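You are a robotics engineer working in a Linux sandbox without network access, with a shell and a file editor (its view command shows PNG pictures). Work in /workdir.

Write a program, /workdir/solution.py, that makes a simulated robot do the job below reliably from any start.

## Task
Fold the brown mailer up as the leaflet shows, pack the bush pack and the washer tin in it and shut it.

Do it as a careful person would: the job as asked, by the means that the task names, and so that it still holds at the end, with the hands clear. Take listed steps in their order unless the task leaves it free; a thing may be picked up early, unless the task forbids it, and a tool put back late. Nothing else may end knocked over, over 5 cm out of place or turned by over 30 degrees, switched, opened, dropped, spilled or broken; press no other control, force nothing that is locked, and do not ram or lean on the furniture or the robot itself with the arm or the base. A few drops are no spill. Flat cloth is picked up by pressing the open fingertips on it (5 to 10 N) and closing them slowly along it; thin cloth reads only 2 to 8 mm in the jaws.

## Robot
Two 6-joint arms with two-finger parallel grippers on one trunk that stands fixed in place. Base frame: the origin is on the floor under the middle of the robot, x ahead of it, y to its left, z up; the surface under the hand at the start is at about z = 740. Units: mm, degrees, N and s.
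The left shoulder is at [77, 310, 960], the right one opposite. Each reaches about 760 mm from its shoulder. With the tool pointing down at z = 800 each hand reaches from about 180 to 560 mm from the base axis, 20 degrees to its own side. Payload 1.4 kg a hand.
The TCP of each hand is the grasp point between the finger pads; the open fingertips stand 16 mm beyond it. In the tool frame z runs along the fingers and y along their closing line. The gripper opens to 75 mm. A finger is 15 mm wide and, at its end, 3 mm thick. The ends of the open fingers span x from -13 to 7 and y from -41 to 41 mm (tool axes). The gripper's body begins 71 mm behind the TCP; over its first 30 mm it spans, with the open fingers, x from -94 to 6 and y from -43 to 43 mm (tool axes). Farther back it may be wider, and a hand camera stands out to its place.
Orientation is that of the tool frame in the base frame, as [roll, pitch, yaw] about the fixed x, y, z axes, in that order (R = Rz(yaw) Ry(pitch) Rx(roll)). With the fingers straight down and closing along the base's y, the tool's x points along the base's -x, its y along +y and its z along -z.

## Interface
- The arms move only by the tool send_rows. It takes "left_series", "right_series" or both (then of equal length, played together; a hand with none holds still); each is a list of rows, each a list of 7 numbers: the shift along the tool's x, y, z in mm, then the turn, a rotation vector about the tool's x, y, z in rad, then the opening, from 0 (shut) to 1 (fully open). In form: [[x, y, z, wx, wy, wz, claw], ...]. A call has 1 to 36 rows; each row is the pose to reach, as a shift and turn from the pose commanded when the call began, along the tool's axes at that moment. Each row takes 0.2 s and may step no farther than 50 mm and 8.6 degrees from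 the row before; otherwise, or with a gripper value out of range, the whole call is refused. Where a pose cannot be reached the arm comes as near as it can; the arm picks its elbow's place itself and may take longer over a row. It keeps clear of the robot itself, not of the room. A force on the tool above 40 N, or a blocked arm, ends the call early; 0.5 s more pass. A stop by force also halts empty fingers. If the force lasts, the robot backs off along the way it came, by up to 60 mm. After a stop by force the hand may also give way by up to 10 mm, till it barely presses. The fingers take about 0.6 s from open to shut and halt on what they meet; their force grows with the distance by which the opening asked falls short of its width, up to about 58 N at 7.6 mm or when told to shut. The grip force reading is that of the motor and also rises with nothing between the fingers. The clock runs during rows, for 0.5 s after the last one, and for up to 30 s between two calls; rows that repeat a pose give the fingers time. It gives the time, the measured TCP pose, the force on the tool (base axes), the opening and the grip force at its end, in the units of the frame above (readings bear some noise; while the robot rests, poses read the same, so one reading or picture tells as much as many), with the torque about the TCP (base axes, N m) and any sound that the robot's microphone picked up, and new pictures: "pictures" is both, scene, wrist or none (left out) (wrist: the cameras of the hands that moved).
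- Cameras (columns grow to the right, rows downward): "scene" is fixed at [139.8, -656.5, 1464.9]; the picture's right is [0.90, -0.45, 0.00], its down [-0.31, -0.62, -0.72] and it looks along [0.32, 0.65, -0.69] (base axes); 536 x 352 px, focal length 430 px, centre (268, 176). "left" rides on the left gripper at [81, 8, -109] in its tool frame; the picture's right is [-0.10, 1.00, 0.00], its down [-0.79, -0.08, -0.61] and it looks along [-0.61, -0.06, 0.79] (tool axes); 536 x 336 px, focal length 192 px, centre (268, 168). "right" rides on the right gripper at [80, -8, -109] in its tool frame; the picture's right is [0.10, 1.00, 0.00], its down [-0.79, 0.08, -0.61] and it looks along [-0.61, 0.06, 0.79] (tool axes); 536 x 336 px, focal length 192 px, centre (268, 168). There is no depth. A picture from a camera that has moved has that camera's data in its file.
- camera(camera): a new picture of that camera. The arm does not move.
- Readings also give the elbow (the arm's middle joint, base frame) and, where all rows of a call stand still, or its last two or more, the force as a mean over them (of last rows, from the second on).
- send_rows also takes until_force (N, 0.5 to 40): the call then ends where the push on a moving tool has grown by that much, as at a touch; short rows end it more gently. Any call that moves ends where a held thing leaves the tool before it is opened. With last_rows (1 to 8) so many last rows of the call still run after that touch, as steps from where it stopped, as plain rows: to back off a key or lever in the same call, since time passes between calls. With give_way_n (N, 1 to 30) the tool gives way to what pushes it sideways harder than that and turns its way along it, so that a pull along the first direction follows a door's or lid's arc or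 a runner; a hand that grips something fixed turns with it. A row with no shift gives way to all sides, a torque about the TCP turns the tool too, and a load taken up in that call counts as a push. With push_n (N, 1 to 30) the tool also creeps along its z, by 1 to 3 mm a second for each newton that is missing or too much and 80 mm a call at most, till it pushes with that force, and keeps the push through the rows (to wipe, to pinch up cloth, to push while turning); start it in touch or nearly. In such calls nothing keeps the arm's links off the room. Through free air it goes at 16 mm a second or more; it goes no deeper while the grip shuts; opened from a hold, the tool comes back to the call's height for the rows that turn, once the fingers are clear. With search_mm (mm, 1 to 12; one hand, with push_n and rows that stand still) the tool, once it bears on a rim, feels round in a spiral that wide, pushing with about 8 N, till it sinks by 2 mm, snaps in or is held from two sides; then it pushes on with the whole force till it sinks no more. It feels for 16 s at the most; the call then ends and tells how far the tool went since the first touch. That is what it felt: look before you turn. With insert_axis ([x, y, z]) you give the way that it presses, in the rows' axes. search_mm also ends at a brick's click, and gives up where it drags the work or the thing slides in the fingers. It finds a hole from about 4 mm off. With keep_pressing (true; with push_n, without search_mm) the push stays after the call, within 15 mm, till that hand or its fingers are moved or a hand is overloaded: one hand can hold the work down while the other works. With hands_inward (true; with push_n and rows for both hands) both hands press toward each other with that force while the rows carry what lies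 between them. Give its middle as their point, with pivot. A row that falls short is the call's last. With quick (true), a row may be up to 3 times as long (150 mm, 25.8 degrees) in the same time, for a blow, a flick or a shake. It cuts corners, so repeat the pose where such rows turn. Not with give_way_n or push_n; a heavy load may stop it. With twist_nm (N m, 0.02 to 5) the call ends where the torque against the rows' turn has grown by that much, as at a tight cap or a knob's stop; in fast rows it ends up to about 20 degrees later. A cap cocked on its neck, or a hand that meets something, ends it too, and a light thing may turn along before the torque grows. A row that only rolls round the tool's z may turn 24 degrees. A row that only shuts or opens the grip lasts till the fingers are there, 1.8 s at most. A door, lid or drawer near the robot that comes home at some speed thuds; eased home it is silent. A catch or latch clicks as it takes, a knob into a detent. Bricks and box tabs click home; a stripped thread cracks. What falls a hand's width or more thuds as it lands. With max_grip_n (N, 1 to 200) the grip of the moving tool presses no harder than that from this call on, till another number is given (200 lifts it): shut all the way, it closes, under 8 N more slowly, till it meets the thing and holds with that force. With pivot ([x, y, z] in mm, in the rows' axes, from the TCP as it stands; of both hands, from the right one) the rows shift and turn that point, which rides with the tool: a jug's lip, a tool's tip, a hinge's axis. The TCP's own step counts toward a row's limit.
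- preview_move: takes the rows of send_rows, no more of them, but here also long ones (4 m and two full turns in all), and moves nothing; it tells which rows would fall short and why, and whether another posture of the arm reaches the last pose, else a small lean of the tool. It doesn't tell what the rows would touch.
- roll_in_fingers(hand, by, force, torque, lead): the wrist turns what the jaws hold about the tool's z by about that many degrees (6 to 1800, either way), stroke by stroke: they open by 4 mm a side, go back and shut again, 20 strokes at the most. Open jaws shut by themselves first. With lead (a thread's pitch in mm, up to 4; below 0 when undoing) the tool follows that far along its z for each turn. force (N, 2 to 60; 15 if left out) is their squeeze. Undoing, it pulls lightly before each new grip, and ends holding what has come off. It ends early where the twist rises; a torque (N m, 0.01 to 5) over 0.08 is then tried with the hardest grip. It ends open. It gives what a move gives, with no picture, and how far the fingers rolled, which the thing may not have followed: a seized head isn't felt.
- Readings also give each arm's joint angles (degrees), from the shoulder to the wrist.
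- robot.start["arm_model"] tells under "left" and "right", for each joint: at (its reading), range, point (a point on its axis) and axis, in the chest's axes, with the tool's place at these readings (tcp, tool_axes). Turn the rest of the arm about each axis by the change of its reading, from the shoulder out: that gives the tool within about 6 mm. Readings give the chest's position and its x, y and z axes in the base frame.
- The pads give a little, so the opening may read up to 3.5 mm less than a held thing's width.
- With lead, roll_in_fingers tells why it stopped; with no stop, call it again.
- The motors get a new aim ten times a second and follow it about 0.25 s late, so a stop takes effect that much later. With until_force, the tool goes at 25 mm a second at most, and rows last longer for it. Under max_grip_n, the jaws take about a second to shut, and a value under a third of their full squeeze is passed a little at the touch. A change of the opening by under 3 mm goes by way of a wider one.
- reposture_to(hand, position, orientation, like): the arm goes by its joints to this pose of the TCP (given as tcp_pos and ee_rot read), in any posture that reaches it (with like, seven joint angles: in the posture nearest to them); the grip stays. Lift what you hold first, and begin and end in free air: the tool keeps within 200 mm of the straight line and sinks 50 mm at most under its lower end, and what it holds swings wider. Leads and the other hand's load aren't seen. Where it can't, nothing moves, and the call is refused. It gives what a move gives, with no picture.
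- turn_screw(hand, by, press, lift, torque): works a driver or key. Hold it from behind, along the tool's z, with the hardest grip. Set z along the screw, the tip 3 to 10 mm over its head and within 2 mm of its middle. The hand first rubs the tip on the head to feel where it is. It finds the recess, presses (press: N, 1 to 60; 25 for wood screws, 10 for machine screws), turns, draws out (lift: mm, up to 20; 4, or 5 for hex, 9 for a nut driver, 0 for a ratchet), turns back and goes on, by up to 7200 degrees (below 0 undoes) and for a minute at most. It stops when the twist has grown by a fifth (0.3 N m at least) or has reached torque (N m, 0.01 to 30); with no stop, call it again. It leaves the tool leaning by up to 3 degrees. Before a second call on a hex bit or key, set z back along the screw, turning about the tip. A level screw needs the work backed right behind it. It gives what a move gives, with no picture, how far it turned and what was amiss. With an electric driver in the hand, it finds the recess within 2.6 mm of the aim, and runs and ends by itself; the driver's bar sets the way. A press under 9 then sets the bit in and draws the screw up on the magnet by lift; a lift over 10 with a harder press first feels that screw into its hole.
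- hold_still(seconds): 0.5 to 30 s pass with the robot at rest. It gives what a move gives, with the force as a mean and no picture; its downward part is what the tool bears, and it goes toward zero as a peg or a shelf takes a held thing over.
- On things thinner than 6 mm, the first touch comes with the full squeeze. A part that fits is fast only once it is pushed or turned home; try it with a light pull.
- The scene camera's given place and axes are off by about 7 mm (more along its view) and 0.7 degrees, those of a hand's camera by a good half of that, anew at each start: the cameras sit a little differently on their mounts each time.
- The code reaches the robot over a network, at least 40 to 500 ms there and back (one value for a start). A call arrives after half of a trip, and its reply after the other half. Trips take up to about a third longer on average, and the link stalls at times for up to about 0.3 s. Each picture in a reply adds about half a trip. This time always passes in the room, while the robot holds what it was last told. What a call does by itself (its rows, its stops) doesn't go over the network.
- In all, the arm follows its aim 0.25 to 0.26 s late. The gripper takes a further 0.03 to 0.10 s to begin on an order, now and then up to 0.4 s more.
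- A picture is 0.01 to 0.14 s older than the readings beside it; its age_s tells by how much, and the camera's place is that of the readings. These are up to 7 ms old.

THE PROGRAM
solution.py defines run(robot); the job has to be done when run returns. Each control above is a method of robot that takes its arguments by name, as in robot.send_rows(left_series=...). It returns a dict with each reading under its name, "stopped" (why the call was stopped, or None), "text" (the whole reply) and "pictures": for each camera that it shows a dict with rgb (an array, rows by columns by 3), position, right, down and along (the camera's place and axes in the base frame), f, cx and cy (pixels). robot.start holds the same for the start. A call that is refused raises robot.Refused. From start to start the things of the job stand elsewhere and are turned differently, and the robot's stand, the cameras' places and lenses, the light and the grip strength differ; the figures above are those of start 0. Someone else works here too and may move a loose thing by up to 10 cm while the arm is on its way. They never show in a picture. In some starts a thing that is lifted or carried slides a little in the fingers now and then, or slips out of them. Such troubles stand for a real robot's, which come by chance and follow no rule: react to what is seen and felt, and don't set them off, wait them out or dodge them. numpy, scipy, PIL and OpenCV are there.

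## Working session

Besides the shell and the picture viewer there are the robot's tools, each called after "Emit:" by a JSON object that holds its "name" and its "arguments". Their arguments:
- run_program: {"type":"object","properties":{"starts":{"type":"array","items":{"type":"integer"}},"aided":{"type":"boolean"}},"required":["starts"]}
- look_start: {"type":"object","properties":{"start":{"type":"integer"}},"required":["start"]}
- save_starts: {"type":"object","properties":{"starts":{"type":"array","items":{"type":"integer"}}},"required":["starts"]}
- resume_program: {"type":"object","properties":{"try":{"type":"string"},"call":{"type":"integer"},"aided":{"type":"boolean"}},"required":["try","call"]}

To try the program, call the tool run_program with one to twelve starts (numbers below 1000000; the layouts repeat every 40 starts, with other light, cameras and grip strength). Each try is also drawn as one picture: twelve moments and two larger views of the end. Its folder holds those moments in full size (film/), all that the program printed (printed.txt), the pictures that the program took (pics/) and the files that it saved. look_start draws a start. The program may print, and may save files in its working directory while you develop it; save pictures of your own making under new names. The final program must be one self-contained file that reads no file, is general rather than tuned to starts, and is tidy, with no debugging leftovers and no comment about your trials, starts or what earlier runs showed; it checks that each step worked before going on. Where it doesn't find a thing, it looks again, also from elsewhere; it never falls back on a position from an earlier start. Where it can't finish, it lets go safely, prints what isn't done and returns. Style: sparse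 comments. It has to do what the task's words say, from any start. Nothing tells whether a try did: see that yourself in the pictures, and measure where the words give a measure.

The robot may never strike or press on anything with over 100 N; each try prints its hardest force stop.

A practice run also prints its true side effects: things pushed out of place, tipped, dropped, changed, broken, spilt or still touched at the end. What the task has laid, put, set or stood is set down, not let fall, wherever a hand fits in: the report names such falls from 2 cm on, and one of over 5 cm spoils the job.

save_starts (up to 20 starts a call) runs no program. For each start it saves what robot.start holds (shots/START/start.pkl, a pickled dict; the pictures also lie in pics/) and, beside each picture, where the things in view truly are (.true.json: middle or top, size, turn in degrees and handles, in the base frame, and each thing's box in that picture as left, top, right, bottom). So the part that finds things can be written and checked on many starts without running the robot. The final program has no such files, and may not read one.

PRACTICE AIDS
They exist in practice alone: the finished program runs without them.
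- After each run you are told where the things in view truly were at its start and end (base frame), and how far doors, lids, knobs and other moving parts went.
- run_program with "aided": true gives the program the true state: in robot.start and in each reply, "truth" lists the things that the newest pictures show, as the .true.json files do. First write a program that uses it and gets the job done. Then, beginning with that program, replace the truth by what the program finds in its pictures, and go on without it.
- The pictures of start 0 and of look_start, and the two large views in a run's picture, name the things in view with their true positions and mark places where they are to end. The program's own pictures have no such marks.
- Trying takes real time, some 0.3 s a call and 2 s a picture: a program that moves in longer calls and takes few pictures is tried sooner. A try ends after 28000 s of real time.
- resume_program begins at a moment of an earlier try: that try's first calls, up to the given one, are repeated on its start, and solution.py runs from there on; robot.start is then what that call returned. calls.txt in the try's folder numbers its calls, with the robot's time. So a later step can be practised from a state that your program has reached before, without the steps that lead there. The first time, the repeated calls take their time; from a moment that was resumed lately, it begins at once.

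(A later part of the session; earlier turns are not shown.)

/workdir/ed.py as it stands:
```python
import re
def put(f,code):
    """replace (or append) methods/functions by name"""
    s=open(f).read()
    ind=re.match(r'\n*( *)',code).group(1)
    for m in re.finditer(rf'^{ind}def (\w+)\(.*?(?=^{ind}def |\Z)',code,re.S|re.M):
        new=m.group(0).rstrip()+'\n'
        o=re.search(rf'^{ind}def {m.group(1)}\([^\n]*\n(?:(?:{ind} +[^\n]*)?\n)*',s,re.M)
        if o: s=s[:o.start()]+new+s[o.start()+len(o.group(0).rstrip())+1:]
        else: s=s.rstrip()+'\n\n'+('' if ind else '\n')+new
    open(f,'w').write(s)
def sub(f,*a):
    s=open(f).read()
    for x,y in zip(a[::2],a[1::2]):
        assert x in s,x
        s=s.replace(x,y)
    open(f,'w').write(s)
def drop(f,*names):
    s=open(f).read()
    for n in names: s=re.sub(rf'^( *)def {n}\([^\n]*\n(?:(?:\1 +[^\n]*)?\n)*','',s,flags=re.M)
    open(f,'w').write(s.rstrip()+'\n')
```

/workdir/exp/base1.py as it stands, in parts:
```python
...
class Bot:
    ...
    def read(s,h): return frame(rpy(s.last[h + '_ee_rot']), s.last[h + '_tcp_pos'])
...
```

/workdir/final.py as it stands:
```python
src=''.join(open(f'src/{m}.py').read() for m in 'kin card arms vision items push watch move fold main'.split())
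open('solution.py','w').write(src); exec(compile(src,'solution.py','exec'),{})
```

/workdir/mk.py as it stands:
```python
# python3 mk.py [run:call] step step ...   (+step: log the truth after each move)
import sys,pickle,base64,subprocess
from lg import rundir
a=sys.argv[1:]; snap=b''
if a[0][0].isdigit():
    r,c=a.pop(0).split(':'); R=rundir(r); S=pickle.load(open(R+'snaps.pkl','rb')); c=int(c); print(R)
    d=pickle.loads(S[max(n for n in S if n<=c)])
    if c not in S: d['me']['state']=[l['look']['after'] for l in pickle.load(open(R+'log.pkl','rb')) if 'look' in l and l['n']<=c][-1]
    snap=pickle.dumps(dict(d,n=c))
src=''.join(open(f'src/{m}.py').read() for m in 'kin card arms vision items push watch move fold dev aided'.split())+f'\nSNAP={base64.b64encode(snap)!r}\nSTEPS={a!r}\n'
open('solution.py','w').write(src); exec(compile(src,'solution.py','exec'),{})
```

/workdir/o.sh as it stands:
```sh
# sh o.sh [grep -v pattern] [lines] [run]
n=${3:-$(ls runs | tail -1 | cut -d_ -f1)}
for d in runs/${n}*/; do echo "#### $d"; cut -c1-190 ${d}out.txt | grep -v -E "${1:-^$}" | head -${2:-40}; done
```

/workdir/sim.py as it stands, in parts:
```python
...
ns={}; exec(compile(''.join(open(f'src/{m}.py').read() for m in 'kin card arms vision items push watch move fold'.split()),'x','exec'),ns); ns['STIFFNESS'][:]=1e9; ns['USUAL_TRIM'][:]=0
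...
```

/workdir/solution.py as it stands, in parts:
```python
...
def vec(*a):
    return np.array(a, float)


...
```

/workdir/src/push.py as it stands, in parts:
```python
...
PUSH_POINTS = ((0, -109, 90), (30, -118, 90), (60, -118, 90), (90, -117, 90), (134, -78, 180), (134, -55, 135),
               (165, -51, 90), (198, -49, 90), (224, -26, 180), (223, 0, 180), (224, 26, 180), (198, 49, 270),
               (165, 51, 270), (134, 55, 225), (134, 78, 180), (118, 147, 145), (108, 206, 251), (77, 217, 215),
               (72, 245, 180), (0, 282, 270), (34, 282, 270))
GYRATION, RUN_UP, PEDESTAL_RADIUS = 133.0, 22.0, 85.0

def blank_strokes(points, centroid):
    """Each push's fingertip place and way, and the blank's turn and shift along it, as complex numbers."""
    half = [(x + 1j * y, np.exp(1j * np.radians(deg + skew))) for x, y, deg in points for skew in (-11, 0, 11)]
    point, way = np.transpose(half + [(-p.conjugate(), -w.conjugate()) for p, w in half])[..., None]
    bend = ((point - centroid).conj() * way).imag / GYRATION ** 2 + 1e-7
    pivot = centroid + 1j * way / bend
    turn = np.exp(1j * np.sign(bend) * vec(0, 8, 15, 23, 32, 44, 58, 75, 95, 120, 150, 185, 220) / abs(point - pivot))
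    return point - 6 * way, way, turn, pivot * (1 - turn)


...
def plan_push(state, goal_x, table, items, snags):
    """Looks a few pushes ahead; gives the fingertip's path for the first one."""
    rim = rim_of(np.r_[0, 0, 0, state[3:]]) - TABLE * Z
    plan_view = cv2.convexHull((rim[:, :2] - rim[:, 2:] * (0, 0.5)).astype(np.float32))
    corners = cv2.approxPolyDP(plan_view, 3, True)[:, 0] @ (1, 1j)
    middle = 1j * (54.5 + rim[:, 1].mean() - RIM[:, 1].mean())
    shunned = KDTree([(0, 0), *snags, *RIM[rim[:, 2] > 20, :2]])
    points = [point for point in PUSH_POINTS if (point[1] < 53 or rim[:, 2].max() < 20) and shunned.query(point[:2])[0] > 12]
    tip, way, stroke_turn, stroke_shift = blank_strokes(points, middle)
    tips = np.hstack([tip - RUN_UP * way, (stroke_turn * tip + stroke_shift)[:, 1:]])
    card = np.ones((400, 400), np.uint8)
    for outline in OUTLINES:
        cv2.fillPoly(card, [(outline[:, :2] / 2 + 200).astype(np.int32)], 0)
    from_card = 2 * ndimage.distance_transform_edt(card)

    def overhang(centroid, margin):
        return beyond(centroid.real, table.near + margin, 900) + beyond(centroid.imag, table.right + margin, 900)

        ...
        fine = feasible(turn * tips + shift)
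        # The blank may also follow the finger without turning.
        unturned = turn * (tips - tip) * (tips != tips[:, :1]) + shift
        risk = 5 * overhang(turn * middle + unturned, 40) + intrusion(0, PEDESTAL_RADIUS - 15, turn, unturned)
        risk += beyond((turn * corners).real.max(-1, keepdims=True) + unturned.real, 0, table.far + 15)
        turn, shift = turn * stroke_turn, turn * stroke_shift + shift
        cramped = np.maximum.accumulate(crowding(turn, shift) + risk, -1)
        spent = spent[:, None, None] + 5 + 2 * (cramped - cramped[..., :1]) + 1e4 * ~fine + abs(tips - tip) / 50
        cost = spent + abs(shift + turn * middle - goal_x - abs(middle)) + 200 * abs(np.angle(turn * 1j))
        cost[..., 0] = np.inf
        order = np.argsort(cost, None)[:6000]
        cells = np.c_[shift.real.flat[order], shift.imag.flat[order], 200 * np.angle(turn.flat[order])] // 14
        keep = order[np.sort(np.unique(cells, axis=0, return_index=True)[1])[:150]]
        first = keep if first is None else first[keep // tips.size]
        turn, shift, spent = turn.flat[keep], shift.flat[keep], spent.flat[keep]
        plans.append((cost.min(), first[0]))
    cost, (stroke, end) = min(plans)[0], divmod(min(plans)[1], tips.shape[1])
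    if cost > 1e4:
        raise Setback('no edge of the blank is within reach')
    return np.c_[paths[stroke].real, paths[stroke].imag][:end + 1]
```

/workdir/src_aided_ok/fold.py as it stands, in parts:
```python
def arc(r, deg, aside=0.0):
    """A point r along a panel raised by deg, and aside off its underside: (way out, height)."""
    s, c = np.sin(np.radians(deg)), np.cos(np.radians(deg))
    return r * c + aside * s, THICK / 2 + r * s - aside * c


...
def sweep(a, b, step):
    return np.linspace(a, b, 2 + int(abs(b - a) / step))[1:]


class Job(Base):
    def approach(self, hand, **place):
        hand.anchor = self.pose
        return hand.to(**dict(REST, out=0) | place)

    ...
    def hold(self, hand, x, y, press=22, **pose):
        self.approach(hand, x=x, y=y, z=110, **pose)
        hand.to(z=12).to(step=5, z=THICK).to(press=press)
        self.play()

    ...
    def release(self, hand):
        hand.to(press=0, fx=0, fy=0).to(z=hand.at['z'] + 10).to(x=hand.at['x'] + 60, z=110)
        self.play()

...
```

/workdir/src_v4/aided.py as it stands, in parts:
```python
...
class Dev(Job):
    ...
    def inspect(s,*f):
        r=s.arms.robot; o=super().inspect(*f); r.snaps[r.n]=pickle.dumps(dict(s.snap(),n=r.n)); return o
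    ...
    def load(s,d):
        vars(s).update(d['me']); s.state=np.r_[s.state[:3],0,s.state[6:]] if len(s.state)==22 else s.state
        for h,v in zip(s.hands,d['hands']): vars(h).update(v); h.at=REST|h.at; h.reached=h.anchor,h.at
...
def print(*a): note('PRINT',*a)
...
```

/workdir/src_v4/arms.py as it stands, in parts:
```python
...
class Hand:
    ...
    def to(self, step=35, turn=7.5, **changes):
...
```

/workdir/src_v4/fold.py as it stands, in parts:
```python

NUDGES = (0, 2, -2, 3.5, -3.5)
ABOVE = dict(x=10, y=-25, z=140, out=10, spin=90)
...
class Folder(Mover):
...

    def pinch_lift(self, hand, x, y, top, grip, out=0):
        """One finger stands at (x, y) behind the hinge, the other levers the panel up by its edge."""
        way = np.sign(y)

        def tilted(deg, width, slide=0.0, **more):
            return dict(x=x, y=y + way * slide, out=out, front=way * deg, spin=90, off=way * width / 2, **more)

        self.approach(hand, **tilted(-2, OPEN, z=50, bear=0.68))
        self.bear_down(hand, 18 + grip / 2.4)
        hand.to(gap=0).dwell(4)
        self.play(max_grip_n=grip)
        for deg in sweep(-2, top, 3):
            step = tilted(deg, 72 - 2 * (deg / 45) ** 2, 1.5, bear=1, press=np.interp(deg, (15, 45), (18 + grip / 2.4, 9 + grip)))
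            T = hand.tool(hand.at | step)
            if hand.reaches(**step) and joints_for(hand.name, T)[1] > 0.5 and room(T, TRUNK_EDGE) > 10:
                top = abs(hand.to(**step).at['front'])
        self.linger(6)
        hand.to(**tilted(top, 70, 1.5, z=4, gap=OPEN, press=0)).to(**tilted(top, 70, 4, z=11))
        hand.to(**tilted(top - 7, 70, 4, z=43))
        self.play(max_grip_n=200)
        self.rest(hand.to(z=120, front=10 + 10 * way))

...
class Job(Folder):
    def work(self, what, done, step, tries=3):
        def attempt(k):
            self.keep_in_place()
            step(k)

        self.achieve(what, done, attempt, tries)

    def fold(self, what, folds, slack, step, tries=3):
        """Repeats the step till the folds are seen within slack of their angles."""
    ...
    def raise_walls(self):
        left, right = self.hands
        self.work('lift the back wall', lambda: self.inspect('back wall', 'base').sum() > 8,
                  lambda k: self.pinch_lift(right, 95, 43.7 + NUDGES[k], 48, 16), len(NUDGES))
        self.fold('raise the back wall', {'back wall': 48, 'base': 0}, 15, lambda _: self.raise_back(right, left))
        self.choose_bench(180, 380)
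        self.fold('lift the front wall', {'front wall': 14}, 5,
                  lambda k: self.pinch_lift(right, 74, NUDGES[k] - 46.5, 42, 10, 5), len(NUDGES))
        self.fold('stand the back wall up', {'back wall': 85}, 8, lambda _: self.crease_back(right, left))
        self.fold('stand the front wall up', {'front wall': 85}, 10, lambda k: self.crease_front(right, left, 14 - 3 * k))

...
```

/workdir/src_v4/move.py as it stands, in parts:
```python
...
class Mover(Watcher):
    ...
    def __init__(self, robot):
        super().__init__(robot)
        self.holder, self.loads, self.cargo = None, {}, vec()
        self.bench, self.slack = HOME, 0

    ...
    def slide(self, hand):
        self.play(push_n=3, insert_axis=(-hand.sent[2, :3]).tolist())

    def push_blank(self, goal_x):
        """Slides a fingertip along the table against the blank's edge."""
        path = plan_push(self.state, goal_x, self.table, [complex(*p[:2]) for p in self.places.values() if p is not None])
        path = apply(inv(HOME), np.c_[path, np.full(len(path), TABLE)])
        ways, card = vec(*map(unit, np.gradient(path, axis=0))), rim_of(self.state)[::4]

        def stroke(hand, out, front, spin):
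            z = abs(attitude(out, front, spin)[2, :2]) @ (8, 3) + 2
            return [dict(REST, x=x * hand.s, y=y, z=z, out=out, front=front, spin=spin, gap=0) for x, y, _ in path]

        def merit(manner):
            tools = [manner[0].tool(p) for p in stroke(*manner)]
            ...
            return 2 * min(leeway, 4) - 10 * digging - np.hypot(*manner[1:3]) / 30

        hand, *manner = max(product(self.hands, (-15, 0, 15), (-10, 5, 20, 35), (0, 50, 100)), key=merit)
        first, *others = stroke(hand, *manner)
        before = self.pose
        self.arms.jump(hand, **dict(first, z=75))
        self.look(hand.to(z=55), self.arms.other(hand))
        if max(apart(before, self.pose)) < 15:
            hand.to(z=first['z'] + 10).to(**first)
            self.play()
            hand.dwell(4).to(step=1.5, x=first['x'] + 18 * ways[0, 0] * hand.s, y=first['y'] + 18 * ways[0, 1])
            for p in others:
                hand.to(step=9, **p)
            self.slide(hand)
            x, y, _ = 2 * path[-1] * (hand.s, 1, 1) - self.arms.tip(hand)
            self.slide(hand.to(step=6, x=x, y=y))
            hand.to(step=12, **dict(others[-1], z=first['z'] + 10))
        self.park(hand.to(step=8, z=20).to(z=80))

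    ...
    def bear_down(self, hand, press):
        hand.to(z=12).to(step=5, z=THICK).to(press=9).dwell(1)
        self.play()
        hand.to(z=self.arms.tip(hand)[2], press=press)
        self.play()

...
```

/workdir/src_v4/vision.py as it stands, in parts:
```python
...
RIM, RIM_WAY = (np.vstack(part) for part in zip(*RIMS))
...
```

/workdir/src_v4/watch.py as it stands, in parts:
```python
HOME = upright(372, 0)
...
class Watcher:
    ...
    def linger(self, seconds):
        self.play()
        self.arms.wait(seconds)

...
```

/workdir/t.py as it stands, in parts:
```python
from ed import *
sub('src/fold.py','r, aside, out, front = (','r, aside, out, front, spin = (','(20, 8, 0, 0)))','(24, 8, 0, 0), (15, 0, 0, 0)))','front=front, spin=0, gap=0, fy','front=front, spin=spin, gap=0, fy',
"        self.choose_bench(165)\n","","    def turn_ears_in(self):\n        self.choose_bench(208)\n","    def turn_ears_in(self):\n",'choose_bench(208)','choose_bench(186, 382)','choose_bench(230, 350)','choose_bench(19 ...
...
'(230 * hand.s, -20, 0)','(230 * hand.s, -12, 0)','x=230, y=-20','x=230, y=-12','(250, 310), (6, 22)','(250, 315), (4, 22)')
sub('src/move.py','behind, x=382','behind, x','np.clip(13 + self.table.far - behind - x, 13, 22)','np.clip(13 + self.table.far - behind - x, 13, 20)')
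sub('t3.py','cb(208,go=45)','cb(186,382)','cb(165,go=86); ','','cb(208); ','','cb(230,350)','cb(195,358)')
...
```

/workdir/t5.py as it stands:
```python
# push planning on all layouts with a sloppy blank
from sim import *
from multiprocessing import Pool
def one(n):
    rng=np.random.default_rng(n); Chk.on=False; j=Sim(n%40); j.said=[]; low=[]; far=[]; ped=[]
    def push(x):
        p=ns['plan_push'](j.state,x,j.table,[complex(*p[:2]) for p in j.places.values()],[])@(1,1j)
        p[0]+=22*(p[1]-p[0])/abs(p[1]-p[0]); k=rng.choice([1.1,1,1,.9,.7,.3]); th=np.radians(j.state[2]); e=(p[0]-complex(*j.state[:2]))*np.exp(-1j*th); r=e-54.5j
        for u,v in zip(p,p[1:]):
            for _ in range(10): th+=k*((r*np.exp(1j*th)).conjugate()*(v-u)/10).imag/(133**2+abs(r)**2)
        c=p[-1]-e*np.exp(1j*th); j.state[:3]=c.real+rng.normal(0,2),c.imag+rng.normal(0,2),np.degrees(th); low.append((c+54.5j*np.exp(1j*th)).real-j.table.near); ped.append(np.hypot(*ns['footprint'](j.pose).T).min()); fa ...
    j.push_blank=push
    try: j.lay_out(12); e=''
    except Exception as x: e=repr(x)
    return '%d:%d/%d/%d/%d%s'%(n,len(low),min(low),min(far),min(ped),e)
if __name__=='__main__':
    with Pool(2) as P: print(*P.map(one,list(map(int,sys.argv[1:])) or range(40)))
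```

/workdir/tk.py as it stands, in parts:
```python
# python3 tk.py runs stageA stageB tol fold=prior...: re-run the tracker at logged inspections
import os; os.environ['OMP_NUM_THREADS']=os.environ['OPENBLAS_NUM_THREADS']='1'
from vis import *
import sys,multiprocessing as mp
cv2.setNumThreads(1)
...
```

```bash
cd /workdir && python3 - <<'E'
from ed import *
sub('src/push.py',
"""    shunned = KDTree([(0, 0), *snags, *RIM[rim[:, 2] > 20, :2]])
    points = [point for point in PUSH_POINTS if (point[1] < 53 or rim[:, 2].max() < 20) and shunned.query(point[:2])[0] > 12]
""","""    points = [point for point in PUSH_POINTS if point not in snags and (point[1] < 53 or rim[:, 2].max() < 20)]
""",
"gives the fingertip's path for the first one.","gives the first one's point on the blank and its fingertip path.",
"    return np.c_[paths[stroke].real, paths[stroke].imag][:end + 1]",
"    return points[stroke // len(SKEWS) % len(points)], np.c_[paths[stroke].real, paths[stroke].imag][:end + 1]",
"for skew in (-11, 0, 11)]","for skew in SKEWS]",
"GYRATION, RUN_UP, PED","SKEWS = (-11, 0, 11)\nGYRATION, RUN_UP, PED")
sub('src/move.py',
"        path = plan_push(self.state, goal_x, self.table, [complex(*p[:2]) for p in self.places.values() if p is not None])\n",
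"        items = [complex(*place[:2]) for place in self.places.values() if place is not None]\n        point, path = plan_push(self.state, goal_x, self.table, items, self.snags)\n",
"against the blank's edge.","against the blank's edge; a place where it snags isn't used again.",
"""            hand.to(z=first['z'] + 10).to(**first)
""","""            self.snags.append(point)
            hand.to(z=first['z'] + 10).to(**first)
""",
"""            self.slide(hand.to(step=6, x=x, y=y))
""","""            self.slide(hand.to(step=6, x=x, y=y))
            self.snags.pop()
""",
"self.bench, self.slack = HOME, 0","self.bench, self.slack, self.snags = HOME, 0, []")
sub('src/fold.py',"NUDGES = (0, 2, -2, 3.5, -3.5)","NUDGES = (0, 2, -2, 3.5, -3.5, 1, -1, 2.5)")
sub('t5.py',"j.places.values()],[])@","j.places.values()],[])[1]@")
E
export OMP_NUM_THREADS=1; python3 t5.py 31 22; python3 final.py; sed -n '139,148p' runs/071_start231/calls.txt | tr '\n' ';'
```

```text
31:8/148/3/115 22:4/155/3/94
trunk {}
139 250.5 s send_rows;140 252.8 s send_rows;141 254.4 s send_rows;142 256.4 s send_rows;143 258.3 s reposture_to;144 259.8 s hold_still;145 260.2 s camera;146 260.9 s camera;147 263.8 s reposture_to;148 265.0 s send_rows;
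```

Emit:
{"name": "resume_program", "arguments": {"try": "071_start231", "call": 143}}

```text
start 231: the program ran to its end; ended at 962 s after 338 calls; force stops 0; side effects: none; picture: runs/073_start231/film.png
truly, at the start (base frame, mm): brown mailer middle [396.0, 80.0, 741.0], turned 139.0 degrees; bush pack middle [411.0, 294.0, 750.0], turned 4.0 degrees; brown mailer inside top [393.0, 77.0, 743.0], turned 139.0 degrees; washer tin middle [391.0, -323.0, 749.0], turned -137.0 degrees; brown mailer right front ear middle [370.0, 216.0, 741.0], turned to -0.0 degrees (shut 90.0, open 0.0); brown mailer right wall top middle [278.0, 183.0, 741.0], turned to 0.0 degrees (shut 90.0, open 0.0); brown mailer right outer wall middle [305.0, 160.0, 741.0], turned to -0.0 degrees (shut 90.0, open 0.0); brown mailer right inner wall middle [252.0, 207.0, 741.0], turned to 0.0 degrees (shut 90.0, open 0.0); brown mailer front wall middle [453.0, 145.0, 741.0], turned to 0.0 degrees (shut 90.0, open 0.0); brown mailer right back ear middle [258.0, 88.0, 741.0], turned to 0.0 degrees (shut 90.0, open 0.0); brown mailer tuck flap middle [229.0, -110.0, 741.0], turned to -0.0 degrees (shut 90.0, open 0.0); brown mailer lid middle [283.0, -49.0, 741.0], turned to -0.0 degrees (shut 90.0, open 0.0); brown mailer left lid wing middle [359.0, -116.0, 741.0], turned to 0.0 degrees (shut 90.0, open 0.0); brown mailer right lid wing middle [207.0, 18.0, 741.0], turned to 0.0 degrees (shut 90.0, open 0.0); brown mailer back wall middle [339.0, 15.0, 741.0], turned to -0.0 degrees (shut 90.0, open 0.0); brown mailer left back ear middle [421.0, -56.0, 741.0], turned to 0.0 degrees (shut 90.0, open 0.0)
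truly, at the end (base frame, mm): brown mailer middle [410.0, 3.0, 741.0], turned -86.0 degrees; bush pack middle [505.0, 304.0, 750.0], turned -25.0 degrees; brown mailer inside top [414.0, 3.0, 743.0], turned -86.0 degrees; washer tin middle [494.0, -298.0, 749.0], turned -137.0 degrees; brown mailer left inner wall middle [397.0, 195.0, 741.0], turned to 0.3 degrees (shut 90.0, open 0.0); brown mailer left lid wing middle [471.0, 108.0, 858.0], turned to 0.0 degrees (shut 90.0, open 0.0); brown mailer right inner wall middle [422.0, -189.0, 742.0], turned to -0.0 degrees (shut 90.0, open 0.0); brown mailer left wall top middle [400.0, 160.0, 742.0], turned to -0.3 degrees (shut 90.0, open 0.0); brown mailer right front ear middle [344.0, -110.0, 767.0], turned to 0.8 degrees (shut 90.0, open 0.0); brown mailer right lid wing middle [484.0, -94.0, 858.0], turned to 0.1 degrees (shut 90.0, open 0.0); brown mailer left front ear middle [351.0, 88.0, 781.0], turned to 81.4 degrees (shut 90.0, open 0.0); brown mailer right wall top middle [419.0, -154.0, 742.0], turned to -0.0 degrees (shut 90.0, open 0.0); brown mailer left outer wall middle [402.0, 124.0, 742.0], turned to 0.0 degrees (shut 90.0, open 0.0); sealing sleeve middle [323.0, 510.0, 749.0], turned -90.0 degrees; brown mailer left back ear middle [467.0, 115.0, 771.0], turned to -16.4 degrees (shut 90.0, open 0.0); brown mailer right outer wall middle [417.0, -118.0, 742.0], turned to 0.0 degrees (shut 90.0, open 0.0)
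truly, parts that move: brown mailer right front ear turns from 90 (shut) to 0 (open) degrees: -0 at the start, -0 to 1 on the way, 0.8 at the end; brown mailer right wall top turns from 90 (shut) to 0 (open) degrees: 0 at the start, -0.4 to 0.1 on the way, -0 at the end; brown mailer right outer wall turns from 90 (shut) to 0 (open) degrees: -0 at the start, -0 to 0.9 on the way, 0 at the end; brown mailer right inner wall turns from 90 (shut) to 0 (open) degrees: 0 at the start, -0.4 to 0.1 on the way, -0 at the end; brown mailer front wall turns from 90 (shut) to 0 (open) degrees: 0 at the start, 0 to 92.7 on the way, 53.7 at the end; brown mailer right back ear turns from 90 (shut) to 0 (open) degrees: 0 at the start, -33.8 to 1.4 on the way, -16.4 at the end; brown mailer tuck flap turns from 90 (shut) to 0 (open) degrees: -0 at the start, -0 to 0.8 on the way, 0.5 at the end; brown mailer lid turns from 90 (shut) to 0 (open) degrees: -0 at the start, -1.5 to 7.8 on the way, 0.9 at the end
Stopped (could not stand the front wall up). Not done: raise the walls, turn the ears in, lock the side walls, pack the items, fold the flaps, shut the lid.
```

```bash
cd /workdir && python3 mk.py 'snags.append((134,-78,180))' 'get_ready()' 'raise_walls()' 'turn_ears_in()'
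```

```text
(no output)
```

Emit:
{"name": "resume_program", "arguments": {"try": "071_start231", "call": 143, "aided": true}}

```text
start 231: the program ran to its end; ended at 260 s after 1 calls; force stops 0; side effects: none; picture: runs/074_start231/film.png
truly, at the start (base frame, mm): brown mailer middle [396.0, 80.0, 741.0], turned 139.0 degrees; bush pack middle [411.0, 294.0, 750.0], turned 4.0 degrees; brown mailer inside top [393.0, 77.0, 743.0], turned 139.0 degrees; washer tin middle [391.0, -323.0, 749.0], turned -137.0 degrees; brown mailer right front ear middle [370.0, 216.0, 741.0], turned to -0.0 degrees (shut 90.0, open 0.0); brown mailer right wall top middle [278.0, 183.0, 741.0], turned to 0.0 degrees (shut 90.0, open 0.0); brown mailer right outer wall middle [305.0, 160.0, 741.0], turned to -0.0 degrees (shut 90.0, open 0.0); brown mailer right inner wall middle [252.0, 207.0, 741.0], turned to 0.0 degrees (shut 90.0, open 0.0); brown mailer front wall middle [453.0, 145.0, 741.0], turned to 0.0 degrees (shut 90.0, open 0.0); brown mailer right back ear middle [258.0, 88.0, 741.0], turned to 0.0 degrees (shut 90.0, open 0.0); brown mailer tuck flap middle [229.0, -110.0, 741.0], turned to -0.0 degrees (shut 90.0, open 0.0); brown mailer lid middle [283.0, -49.0, 741.0], turned to -0.0 degrees (shut 90.0, open 0.0); brown mailer left lid wing middle [359.0, -116.0, 741.0], turned to 0.0 degrees (shut 90.0, open 0.0); brown mailer right lid wing middle [207.0, 18.0, 741.0], turned to 0.0 degrees (shut 90.0, open 0.0); brown mailer back wall middle [339.0, 15.0, 741.0], turned to -0.0 degrees (shut 90.0, open 0.0); brown mailer left back ear middle [421.0, -56.0, 741.0], turned to 0.0 degrees (shut 90.0, open 0.0)
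truly, at the end (base frame, mm): brown mailer middle [303.0, 153.0, 742.0], turned -108.0 degrees; bush pack middle [505.0, 304.0, 750.0], turned -25.0 degrees; brown mailer inside top [307.0, 151.0, 743.0], turned -108.0 degrees; washer tin middle [494.0, -298.0, 749.0], turned -137.0 degrees; brown mailer left front ear middle [250.0, 263.0, 765.0], turned to 81.3 degrees (shut 90.0, open 0.0); brown mailer left wall top middle [352.0, 302.0, 742.0], turned to -0.0 degrees (shut 90.0, open 0.0); brown mailer left outer wall middle [341.0, 268.0, 742.0], turned to 0.0 degrees (shut 90.0, open 0.0); brown mailer left inner wall middle [363.0, 335.0, 742.0], turned to 0.0 degrees (shut 90.0, open 0.0); brown mailer left back ear middle [418.0, 229.0, 742.0], turned to 0.1 degrees (shut 90.0, open 0.0); brown mailer front wall middle [221.0, 180.0, 742.0], turned to 0.0 degrees (shut 90.0, open 0.0); brown mailer back wall middle [385.0, 126.0, 742.0], turned to 0.0 degrees (shut 90.0, open 0.0); brown mailer left lid wing middle [497.0, 195.0, 742.0], turned to 0.1 degrees (shut 90.0, open 0.0); test nipple middle [392.0, 530.0, 766.0], turned -90.0 degrees; test nipple middle [440.0, 530.0, 766.0], turned -90.0 degrees; brown mailer lid middle [466.0, 99.0, 742.0], turned to -0.0 degrees (shut 90.0, open 0.0); nipple holder middle [440.0, 530.0, 750.0], turned -90.0 degrees
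truly, parts that move: brown mailer right front ear turns from 90 (shut) to 0 (open) degrees: -0 at the start, -0 to -0 on the way, -0 at the end; brown mailer right wall top turns from 90 (shut) to 0 (open) degrees: 0 at the start, 0 to 0 on the way, 0 at the end; brown mailer right outer wall turns from 90 (shut) to 0 (open) degrees: -0 at the start, -0 to -0 on the way, -0 at the end; brown mailer right inner wall turns from 90 (shut) to 0 (open) degrees: 0 at the start, 0 to 0 on the way, 0 at the end; brown mailer front wall turns from 90 (shut) to 0 (open) degrees: 0 at the start, 0 to 0 on the way, 0 at the end; brown mailer right back ear turns from 90 (shut) to 0 (open) degrees: 0 at the start, 0 to 0 on the way, 0 at the end; brown mailer tuck flap turns from 90 (shut) to 0 (open) degrees: -0 at the start, -0 to -0 on the way, -0 at the end; brown mailer lid turns from 90 (shut) to 0 (open) degrees: -0 at the start, -0 to -0 on the way, -0 at the end
```

```bash
cd /workdir && sh o.sh '^$' 80 | cut -c1-110
```

```text
#### runs/074_start231/
== snags.append((134,-78,180)) @ 0 t 258
Traceback (most recent call last):
  File "solution.py", line 1634, in run
    j.play(); j.arms.wait(.5); r.snaps[r.n]=pickle.dumps(dict(j.snap(),n=r.n))
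                                                              ~~~~~~^^
  File "solution.py", line 1617, in snap
    def snap(s): return dict(me={k:(__import__('types').SimpleNamespace(**vars(v)) if k=='table' else v) for k
                                                                          ~~~~^^^
TypeError: vars() argument must have __dict__ attribute
```

```bash
cd /workdir && python3 - <<'E'
from ed import *
sub('src/aided.py',"if k=='table' else","if k=='table' and v else")
sub('src/fold.py','''    def pinch_lift(self''','''    def flatten_ear(self, hand, other, y):
        """An ear that stands too early keeps its wall from bending past square."""
        self.hold(other, x=190, y=0, out=30, spin=90)
        self.approach(hand, x=50, y=y, z=90, spin=90, gap=0)
        for deg in sweep(130, 0, 13):
            way, z = arc(34, deg, -7)
            hand.to(x=84.8 + way, z=z + 2)
        self.bear_down(hand, 12)
        self.linger(25)
        self.release(hand)
        self.release(other)

    def pinch_lift(self''',
'''        left, right = self.hands
        self.work('lift the back''','''        left, right = self.hands
        for (hand, other), (wall, y) in product(self.pairs, (('front', -72), ('back', 72))):
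            self.work('lay an ear back down', lambda: self.inspect(f'{hand.name} {wall} ear')[0] < 50,
                      lambda _: self.flatten_ear(hand, other, y))
        self.work('lift the back''')
E
sed -n '96,125p' runs/071_start231/calls.txt | tr '\n' ';'; python3 mk.py 'get_ready()' '+raise_walls()' 'turn_ears_in()'
```

```text
96 161.7 s camera;97 162.4 s camera;98 164.3 s send_rows;99 172.5 s send_rows;100 173.7 s send_rows;101 175.7 s send_rows;102 177.9 s send_rows;103 179.4 s reposture_to;104 180.9 s hold_still;105 181.4 s camera;106 182.1 s camera;107 185.1 s reposture_to;108 186.3 s send_rows;109 187.8 s hold_still;110 188.3 s camera;111 189.0 s camera;112 191.0 s send_rows;113 197.8 s send_rows;114 200.3 s send_rows;115 203.6 s send_rows;116 205.2 s reposture_to;117 206.7 s hold_still;118 207.2 s camera;119 207.9 s camera;120 210.4 s reposture_to;121 212.0 s send_rows;122 213.5 s hold_still;123 214.0 s camera;124 214.6 s camera;125 216.6 s send_rows;
```

Emit:
{"name": "resume_program", "arguments": {"try": "071_start231", "call": 143, "aided": true}}

```text
start 231: the program ran to its end; ended at 1107 s after 393 calls; force stops 0; side effects: none; picture: runs/075_start231/film.png
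truly, at the start (base frame, mm): brown mailer middle [396.0, 80.0, 741.0], turned 139.0 degrees; bush pack middle [411.0, 294.0, 750.0], turned 4.0 degrees; brown mailer inside top [393.0, 77.0, 743.0], turned 139.0 degrees; washer tin middle [391.0, -323.0, 749.0], turned -137.0 degrees; brown mailer right front ear middle [370.0, 216.0, 741.0], turned to -0.0 degrees (shut 90.0, open 0.0); brown mailer right wall top middle [278.0, 183.0, 741.0], turned to 0.0 degrees (shut 90.0, open 0.0); brown mailer right outer wall middle [305.0, 160.0, 741.0], turned to -0.0 degrees (shut 90.0, open 0.0); brown mailer right inner wall middle [252.0, 207.0, 741.0], turned to 0.0 degrees (shut 90.0, open 0.0); brown mailer front wall middle [453.0, 145.0, 741.0], turned to 0.0 degrees (shut 90.0, open 0.0); brown mailer right back ear middle [258.0, 88.0, 741.0], turned to 0.0 degrees (shut 90.0, open 0.0); brown mailer tuck flap middle [229.0, -110.0, 741.0], turned to -0.0 degrees (shut 90.0, open 0.0); brown mailer lid middle [283.0, -49.0, 741.0], turned to -0.0 degrees (shut 90.0, open 0.0); brown mailer left lid wing middle [359.0, -116.0, 741.0], turned to 0.0 degrees (shut 90.0, open 0.0); brown mailer right lid wing middle [207.0, 18.0, 741.0], turned to 0.0 degrees (shut 90.0, open 0.0); brown mailer back wall middle [339.0, 15.0, 741.0], turned to -0.0 degrees (shut 90.0, open 0.0); brown mailer left back ear middle [421.0, -56.0, 741.0], turned to 0.0 degrees (shut 90.0, open 0.0)
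truly, at the end (base frame, mm): brown mailer middle [405.0, -1.0, 742.0], turned -81.0 degrees; bush pack middle [505.0, 304.0, 750.0], turned -25.0 degrees; brown mailer inside top [409.0, 0.0, 743.0], turned -81.0 degrees; washer tin middle [494.0, -298.0, 749.0], turned -137.0 degrees; brown mailer left lid wing middle [452.0, 109.0, 859.0], turned to 0.0 degrees (shut 90.0, open 0.0); brown mailer left inner wall middle [375.0, 189.0, 742.0], turned to 0.4 degrees (shut 90.0, open 0.0); brown mailer right front ear middle [353.0, -119.0, 768.0], turned to -0.4 degrees (shut 90.0, open 0.0); brown mailer left wall top middle [380.0, 154.0, 742.0], turned to -0.1 degrees (shut 90.0, open 0.0); brown mailer right inner wall middle [436.0, -191.0, 742.0], turned to 0.1 degrees (shut 90.0, open 0.0); brown mailer left front ear middle [328.0, 95.0, 773.0], turned to 24.8 degrees (shut 90.0, open 0.0); brown mailer right lid wing middle [484.0, -91.0, 859.0], turned to 0.2 degrees (shut 90.0, open 0.0); brown mailer right wall top middle [430.0, -156.0, 742.0], turned to 0.4 degrees (shut 90.0, open 0.0); brown mailer left back ear middle [451.0, 116.0, 772.0], turned to -17.2 degrees (shut 90.0, open 0.0); brown mailer left outer wall middle [386.0, 119.0, 742.0], turned to -0.1 degrees (shut 90.0, open 0.0); sealing sleeve middle [323.0, 510.0, 749.0], turned -90.0 degrees; brown mailer right outer wall middle [424.0, -120.0, 742.0], turned to 0.3 degrees (shut 90.0, open 0.0)
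truly, parts that move: brown mailer right front ear turns from 90 (shut) to 0 (open) degrees: -0 at the start, -0.4 to 0.5 on the way, -0.4 at the end; brown mailer right wall top turns from 90 (shut) to 0 (open) degrees: 0 at the start, -0.3 to 0.4 on the way, 0.4 at the end; brown mailer right outer wall turns from 90 (shut) to 0 (open) degrees: -0 at the start, -0.1 to 1.8 on the way, 0.3 at the end; brown mailer right inner wall turns from 90 (shut) to 0 (open) degrees: 0 at the start, -0.2 to 0.4 on the way, 0.1 at the end; brown mailer front wall turns from 90 (shut) to 0 (open) degrees: 0 at the start, 0 to 107.7 on the way, 59.4 at the end; brown mailer right back ear turns from 90 (shut) to 0 (open) degrees: 0 at the start, -34.8 to 1.4 on the way, -17.2 at the end; brown mailer tuck flap turns from 90 (shut) to 0 (open) degrees: -0 at the start, -0 to 0.8 on the way, 0.5 at the end; brown mailer lid turns from 90 (shut) to 0 (open) degrees: -0 at the start, -1.4 to 7.9 on the way, 0.9 at the end
```

```bash
cd /workdir && sh o.sh '^$' 120 | cut -c1-130
```

```text
#### runs/075_start231/
== get_ready() @ 0 t 258
-- find the blank
33 calib 0.95  | err [306,155,-108]
36 look 0.92 (302.8 152.9 0.2 y-108.3 t0) lfe81 | err [-2,2,0] lfe=0
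41 look 0.93 (302.9 152.9 0.2 y-108.2 t0)  | err [-3,1,0] lfe=0
49 look 0.95 (269.3 118.6 0.3 y-97.9 t0)  | err [-1,1,0] lfe=0
54 look 0.86 (269.3 118.7 0.3 y-97.9 t0)  | err [0,2,0] lfe=0
62 look 0.96 (287.1 126.2 0.2 y-86.7 t0)  | err [-1,2,0] lfe=0
67 look 0.90 (287.0 126.2 0.2 y-86.7 t0)  | err [-2,2,0] lfe=0
75 look 0.84 (289.7 76.9 0.2 y-95.6 t0)  | err [-2,1,1] lfe=0
80 look 0.99 (289.7 76.8 0.3 y-95.6 t0)  | err [0,2,0] lfe=0
88 look 0.95 (292.7 86.3 0.2 y-96.3 t0)  | err [-2,1,0] lfe=0
93 look 0.93 (292.6 86.4 0.4 y-96.3 t0)  | err [-5,0,1] lfe=0
101 look 0.94 (317.3 20.2 0.4 y-100.1 t0)  | err [-2,1,0] lfe=0
106 look 0.95 (317.3 20.3 0.4 y-100.1 t0)  | err [-4,1,0] lfe=0
114 look 0.95 (310.8 -0.5 0.4 y-93.7 t0)  | err [-2,2,0] lfe=0
119 look 0.91 (310.9 -0.5 0.4 y-93.7 t0)  | err [-4,2,0] lfe=0
127 look 0.93 (323.5 -6.8 0.4 y-97.0 t0)  | err [-2,2,0] lfe=0
132 look 0.95 (323.5 -6.7 0.3 y-97.0 t0)  | err [-1,2,0] lfe=0
140 look 0.93 (333.2 -2.4 0.4 y-90.7 t0)  | err [-2,2,0] lfe=0
-- see the blank from close by
228 calib 0.89  | err [340,0,-90] lfe=0
== +raise_walls() @ 229 t 625
-- lay an ear back down
232 look 0.90 (333.2 -2.4 0.4 y-90.7 t0)  | err [-1,7,0] lfe=0
-- lay an ear back down
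-- lay an ear back down
236 look 0.96 (333.2 -2.4 0.4 y-90.8 t0)  | err [-3,6,1]
  237 (333.2 -2.3 0.3 y-90.8 t0)  | r e[2,-1,2] F[2,-1,24] op75
  238 (333.2 -2.3 0.3 y-90.8 t0)  | r e[4,-6,-3] F[2,-2,26] op75
  239 (333.2 -2.2 0.1 y-90.7 t0) lfe2 | l e[0,-2,-2] F[-2,1,8] op0
  240 (333.2 -2.2 0.1 y-90.7 t0)  | l e[0,-2,-1] F[1,-1,17] op0
248 look 0.98 (333.2 -2.2 0.3 y-90.7 t0) lfe24 | err [-2,6,0]
-- lay an ear back down
-- lift the back wall
252 look 0.96 (333.2 -2.1 0.3 y-90.8 t0)  | err [-1,6,0]
  253 (333.2 -2.2 0.2 y-90.7 t0)  | r e[-2,0,0] F[-3,4,14] op75
  254 (333.2 -2.2 0.2 y-90.7 t0)  | r e[0,-3,-3] F[-1,0,30] op75
  255 (333.4 -2.3 0.3 y-90.8 t0)  | r e[1,-4,-4] F[-2,3,30] op73
  256 (331.2 -2.2 0.2 y-90.2 t0) B10 | r e[1,-15,-16] F[-3,0,14] op28
  258 (331.6 -3.1 0.2 y-90.3 t0)  | r e[0,0,0] F[-1,1,-2] op75
263 look 0.98 (331.5 -3.0 0.3 y-90.3 t0)  | err [-2,6,0]
-- raise the back wall
267 look 0.92 (331.6 -3.1 0.3 y-90.3 t0)  | err [-2,6,0]
  268 (331.6 -3.2 0.2 y-90.3 t0)  | l e[-3,3,4] F[3,-3,14] op15
  269 (331.6 -3.2 0.2 y-90.3 t0)  | l e[4,-5,-4] F[-1,3,19] op14
  270 (334.0 -1.7 0.0 y-88.5 t0) B99 Lid8 | r e[0,-1,1] F[1,-2,0] op0
278 look 0.99 (334.2 -1.9 0.0 y-88.5 t0)  | err [-2,6,0] B=51 Lid=0
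-- lift the front wall
282 look 0.94 (334.1 -1.9 0.0 y-88.5 t0) B50 Lid2 | err [-2,6,1]
  283 (334.2 -1.8 0.1 y-88.5 t0)  | r e[0,-1,1] F[0,0,2] op18
  284 (373.2 2.3 0.1 y-88.6 t0) B47 | r e[-3,-1,-2] F[2,-4,3] op18
289 look 0.88 (373.0 1.8 0.2 y-88.6 t0)  | err [-1,8,0]
293 look 0.95 (373.1 1.7 0.1 y-88.6 t0)  | err [-2,6,1]
  294 (373.1 1.8 0.2 y-88.6 t0)  | r e[2,-2,-1] F[1,-3,13] op75
  295 (373.1 1.8 0.2 y-88.6 t0)  | r e[4,-6,-4] F[0,2,28] op75
  296 (371.3 1.7 0.2 y-88.7 t0)  | r e[5,-5,-4] F[0,-2,28] op71
  297 (369.6 2.3 0.4 y-87.6 t0) F45 | r e[2,0,-1] F[-2,-1,24] op66
  299 (371.7 2.8 0.1 y-86.9 t0) F21 | r e[0,-1,0] F[-3,5,-1] op75
304 look 0.81 (371.7 2.9 0.0 y-86.8 t0)  | err [-1,9,0]
-- stand the back wall up
308 look 0.88 (371.7 2.9 0.1 y-86.8 t0)  | err [0,7,1]
  309 (371.7 2.8 0.1 y-86.8 t0)  | l e[1,-1,1] F[3,1,19] op75
  310 (371.7 2.8 0.1 y-86.8 t0)  | l e[3,-5,-3] F[1,0,26] op75
  311 (371.7 2.9 -0.0 y-86.9 t0) B142 rbe-8 lbe-8 | r e[1,-2,7] F[8,7,17] op0
  313 (371.7 2.8 -0.1 y-86.9 t0) B148 rbe-25 lbe-25 | r e[1,-4,4] F[5,3,12] op0
321 look 0.83 (371.3 2.9 0.3 y-86.8 t0) lbe-17 | err [0,7,1] B=90 rbe=-8 lbe=-8
-- stand the front wall up
325 look 0.92 (371.3 3.0 0.2 y-86.9 t0) B89 | err [0,7,0] rbe=-8 lbe=-8
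  326 (371.2 3.0 0.1 y-86.9 t0)  | l e[1,-1,1] F[3,-1,20] op75
  327 (371.2 3.0 0.1 y-86.9 t0)  | l e[4,-6,-4] F[1,-2,27] op75
  329 (391.2 3.1 0.1 y-82.1 t0) F96 rbe-17 | r e[6,-26,-9] F[4,-11,4] op0
337 look 0.77 (390.4 2.7 0.2 y-82.4 t0)  | err [-1,7,1] F=54 rfe=-8 rbe=-8 lfe=-8 lbe=-8
342 look 0.82 (390.3 2.6 0.0 y-82.4 t0) F56 | err [0,8,0] rfe=-8 rbe=-8 lfe=-8 lbe=-8
  343 (390.3 2.6 0.0 y-82.4 t0)  | r e[0,0,1] F[1,-5,2] op0
  344 (388.8 2.8 0.1 y-83.2 t0)  | r e[-11,35,-1] F[-1,8,6] op0
  345 (377.1 6.1 0.1 y-91.2 t0) B86 | r e[-10,36,-2] F[-2,7,5] op0
  346 (373.0 7.6 0.0 y-94.2 t0)  | r e[-1,0,-9] F[1,1,-2] op0
350 look 0.87 (372.9 7.6 -0.0 y-94.2 t0)  | err [-3,7,0] rfe=-8 rbe=-8 lfe=-8 lbe=-8
354 look 0.87 (372.9 7.7 0.1 y-94.2 t0)  | err [-2,7,0] rfe=-8 rbe=-8 lfe=-8 lbe=-8
  355 (372.9 7.6 0.1 y-94.3 t0)  | l e[2,-1,1] F[2,-2,19] op75
  356 (372.9 7.6 0.1 y-94.3 t0)  | l e[3,-5,-4] F[2,0,28] op75
  357 (394.2 5.6 0.3 y-89.1 t0) F98 | r e[4,-24,-7] F[1,-11,7] op0
365 look 0.87 (392.5 5.0 0.2 y-89.5 t0)  | err [-1,7,0] F=56 rfe=-8 rbe=-8 lfe=-8 lbe=-8
370 look 0.77 (392.6 3.2 0.1 y-89.8 t0) F58 | err [-2,8,0] rfe=-8 rbe=-8 lfe=-8 lbe=-8
  371 (392.6 3.2 0.1 y-89.8 t0)  | l e[0,-1,1] F[1,-1,3] op0
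  372 (390.4 1.2 0.1 y-88.2 t0)  | l e[-1,17,-3] F[0,6,0] op0
  373 (387.4 -0.9 0.2 y-86.0 t0)  | l e[-3,25,-3] F[1,6,4] op0
  374 (386.6 -1.4 0.2 y-85.2 t0)  | l e[1,0,-21] F[-1,1,-3] op0
378 look 0.87 (386.6 -1.4 0.2 y-85.2 t0)  | err [-1,7,0] rfe=-8 rbe=-8 lfe=-8 lbe=-8
382 look 0.82 (386.6 -1.4 0.2 y-85.2 t0)  | err [-1,6,0] rfe=-8 rbe=-8 lfe=-8 lbe=-8
  383 (386.6 -1.4 0.2 y-85.2 t0)  | l e[2,-1,1] F[3,2,21] op75
  384 (386.7 -1.4 0.2 y-85.2 t0)  | l e[4,-5,-3] F[2,0,27] op75
  385 (406.4 -0.3 0.1 y-80.5 t0) F96 | r e[5,-26,-9] F[2,-9,3] op0
393 look 0.87 (405.2 -0.9 0.2 y-80.9 t0)  | err [-1,8,0] F=57 rfe=-8 rbe=-8 lfe=-8 lbe=-8
FAILED Unfinished('could not stand the front wall up')
```

```bash
cd /workdir && python3 - <<'E'
import glob,re
n=p=0
for f in sorted(glob.glob('runs/0[4-7]*/out.txt')):
    t=open(f).read()
    if 'find the blank' not in t: continue
    t=t.split('-- fold the right ears')[0]; n+=1; p+=t.split('-- see the blank')[0].count(' look ')//2
    m=re.findall(r'\b([lr](?:fe|be|W|I|O|T)\d+|Tk\d+)',t); m=[x for x in m if int(re.sub(r'\D','',x))>2]
    if m: print(f,m)
print(n,p)
E
python3 mk.py 75s231:337 'hold(R,x=190,y=0,out=30,spin=90)' ; python3 - <<'E'
import pickle
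print(sorted(pickle.load(open('/workdir/runs/075_start231/snaps.pkl','rb'))))
E
```

```text
runs/075_start231/out.txt ['lfe81', 'lfe24']
36 155
runs/075_start231/
[36, 49, 62, 75, 88, 101, 114, 127, 140, 229, 232, 248, 263, 278, 289, 304, 321, 337, 350, 365, 378, 393]
```

```bash
cd /workdir && cp src/fold.py exp/fold_flatten.py && cp src_v4/fold.py src/fold.py && python3 - <<'E'
from ed import *
sub('src/fold.py',"NUDGES = (0, 2, -2, 3.5, -3.5)","NUDGES = (0, 2, -2, 3.5, -3.5, 1, -1, 2.5)")
s=open('t5.py').read()
s=s.replace("def one(n):","import os\nns['PUSH_POINTS']=[p for p in ns['PUSH_POINTS'] if not eval(os.environ.get('X','0'))]+eval(os.environ.get('A','[]'))\ndef one(n):")
s=s.replace("print(*P.map(one,list(map(int,sys.argv[1:])) or range(40)))","""
        import re
        o=P.map(one,list(map(int,sys.argv[1:])) or range(120)); a=np.array([list(map(int,re.findall(r'-?\\d+',x)[:5])) for x in o])
        print('\\nmean',a[:,1].mean(),'max',a[:,1].max(),'ped<85',(a[:,4]<85).sum(),'far<-15',(a[:,3]<-15).sum(),*[x for x,r in zip(o,a) if r[1]>9 or r[2]<45 or r[3]<-25 or r[4]<85 or '(' in x])""")
open('t5.py','w').write(s)
E
export OMP_NUM_THREADS=1; python3 t5.py | grep mean; X='abs(p[1])==78' python3 t5.py | grep mean;  X='p[0]==134' python3 t5.py | grep mean
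```

```text
mean 4.383333333333334 max 9 ped<85 2 far<-15 4 86:7/171/-2/84 96:6/126/2/80
mean 4.766666666666667 max 14 ped<85 2 far<-15 4 9:14/101/-2/174 86:7/171/3/84 96:6/126/2/80 111:10/145/1/107
mean 5.041666666666667 max 12 ped<85 3 far<-15 2 6:8/144/-21/73 9:12/137/4/200 10:11/65/63/207 15:11/127/19/210 34:11/81/33/212 46:5/174/-18/59 50:10/83/44/164 96:4/120/0/67 104:10/60/34/152 111:10/145/11/107
```

```bash
cd /workdir && python3 - <<'E'
from ed import *
sub('src/push.py',
"""    tips = np.hstack([tip - RUN_UP""","""    points = 2 * [point for point in points for _ in SKEWS]
    # An ear folds up if it is pushed while the blank is stuck.
    on_ear = vec(*[[x == EAR_END] for x, _, _ in points])
    tips = np.hstack([tip - RUN_UP""",
"points[stroke // len(SKEWS) % len(points)]","points[stroke]",
"""        cost = spent + abs(shift""","""        spent += on_ear * (12 + 4 * cramped)
        cost = spent + abs(shift""",
"GYRATION, RUN_UP, PEDESTAL_RADIUS = 133.0, 22.0, 85.0","GYRATION, RUN_UP, EAR_END, PEDESTAL_RADIUS = 133, 22, 134, 85")
s=open('t5.py').read()
s=s.replace("p=ns['plan_push'](","q,p=ns['plan_push'](").replace(",[])[1]@(1,1j)",",[]); p=p@(1,1j); ear.append(q[0]==134)").replace("ped=[]","ped=[]; ear=[]").replace("%d%s'%","%d/%d%s'%").replace("min(ped),e","min(ped),sum(ear),e").replace("[:5]","[:6]").replace("'max',","'ears',a[:,5].mean(),'max',")
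open('t5.py','w').write(s)
E
export OMP_NUM_THREADS=1; python3 t5.py | grep mean; python3 final.py; diff solution.py runs/070_start177/solution.py
```

```text
mean 4.875 ears 0.09166666666666666 max 12 ped<85 5 far<-15 2 4:5/91/13/84/0 6:8/144/-21/73/0 15:12/68/15/161/0 34:11/81/33/212/0 46:5/174/-18/59/0 50:12/71/45/160/0 72:10/54/55/80/0 96:4/120/0/67/0 111:10/145/11/107/0
690,691c690
< SKEWS = (-11, 0, 11)
< GYRATION, RUN_UP, EAR_END, PEDESTAL_RADIUS = 133, 22, 134, 85
---
> GYRATION, RUN_UP = 133.0, 22.0
696c695
<     half = [(x + 1j * y, np.exp(1j * np.radians(deg + skew))) for x, y, deg in points for skew in SKEWS]
---
>     half = [(x + 1j * y, np.exp(1j * np.radians(deg + skew))) for x, y, deg in points for skew in (-11, 0, 11)]
739,740c738,739
< def plan_push(state, goal_x, table, items, snags):
<     """Looks a few pushes ahead; gives the first one's point on the blank and its fingertip path."""
---
> def plan_push(state, goal_x, table, items):
>     """Looks a few pushes ahead; gives the fingertip's path for the first one."""
745c744
<     points = [point for point in PUSH_POINTS if point not in snags and (point[1] < 53 or rim[:, 2].max() < 20)]
---
>     points = [point for point in PUSH_POINTS if point[1] < 53 or rim[:, 2].max() < 20]
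747,749d745
<     points = 2 * [point for point in points for _ in SKEWS]
<     # An ear folds up if it is pushed while the blank is stuck.
<     on_ear = vec(*[[x == EAR_END] for x, _, _ in points])
759,762d754
<     def intrusion(place, radius, turn, shift):
<         cell = (place - shift) / turn / 2
<         return beyond(from_card[tuple(np.clip([cell.imag, cell.real], -200, 199).astype(int) + 200)], radius, 900)
< 
766,767c758,762
<         cost += overhang(turn * middle + shift, 80) + 2 * intrusion(0, PEDESTAL_RADIUS + 15, turn, shift)
<         return cost + sum(intrusion(item, 42, turn, shift) for item in items)
---
>         cost += overhang(turn * middle + shift, 80)
>         for item in items:
>             cell = (item - shift) / turn / 2
>             cost += beyond(from_card[tuple(np.clip([cell.imag, cell.real], -200, 199).astype(int) + 200)], 42, 900)
>         return cost
784c779
<         risk = 5 * overhang(turn * middle + unturned, 40) + intrusion(0, PEDESTAL_RADIUS - 15, turn, unturned)
---
>         risk = 5 * overhang(turn * middle + unturned, 40)
789d783
<         spent += on_ear * (12 + 4 * cramped)
801c795
<     return points[stroke], np.c_[paths[stroke].real, paths[stroke].imag][:end + 1]
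---
>     return np.c_[paths[stroke].real, paths[stroke].imag][:end + 1]
943c937
<         self.bench, self.slack, self.snags = HOME, 0, []
---
>         self.bench, self.slack = HOME, 0
1090,1092c1084,1085
<         """Slides a fingertip along the table against the blank's edge; a place where it snags isn't used again."""
<         items = [complex(*place[:2]) for place in self.places.values() if place is not None]
<         point, path = plan_push(self.state, goal_x, self.table, items, self.snags)
---
>         """Slides a fingertip along the table against the blank's edge."""
>         path = plan_push(self.state, goal_x, self.table, [complex(*p[:2]) for p in self.places.values() if p is not None])
1112d1104
<             self.snags.append(point)
1121d1112
<             self.snags.pop()
1167c1158
< NUDGES = (0, 2, -2, 3.5, -3.5, 1, -1, 2.5)
---
> NUDGES = (0, 2, -2, 3.5, -3.5)
```

```bash
cd /workdir && export OMP_NUM_THREADS=1; sed -i 's/spent += on_ear \* (12 + 4 \* cramped)/spent += 4 * on_ear * cramped/' src/push.py; python3 t5.py | grep mean; sed -i 's/intrusion(0, PEDESTAL_RADIUS - 15, turn, unturned)/intrusion(0, PEDESTAL_RADIUS, turn, unturned)/' src/push.py;  python3 t5.py | grep mean
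```

```text
mean 4.466666666666667 ears 1.175 max 9 ped<85 2 far<-15 2 46:6/174/-18/59/0 96:6/126/2/80/1
mean 4.475 ears 1.15 max 9 ped<85 3 far<-15 1 6:7/156/-16/57/1 46:8/144/-15/45/0 96:6/126/2/80/1
```

```bash
cd /workdir && sed -i 's/intrusion(0, PEDESTAL_RADIUS, turn, unturned)/intrusion(0, PEDESTAL_RADIUS - 15, turn, unturned)/' src/push.py && python3 final.py && wc -l solution.py
```

```text
1558 solution.py
```

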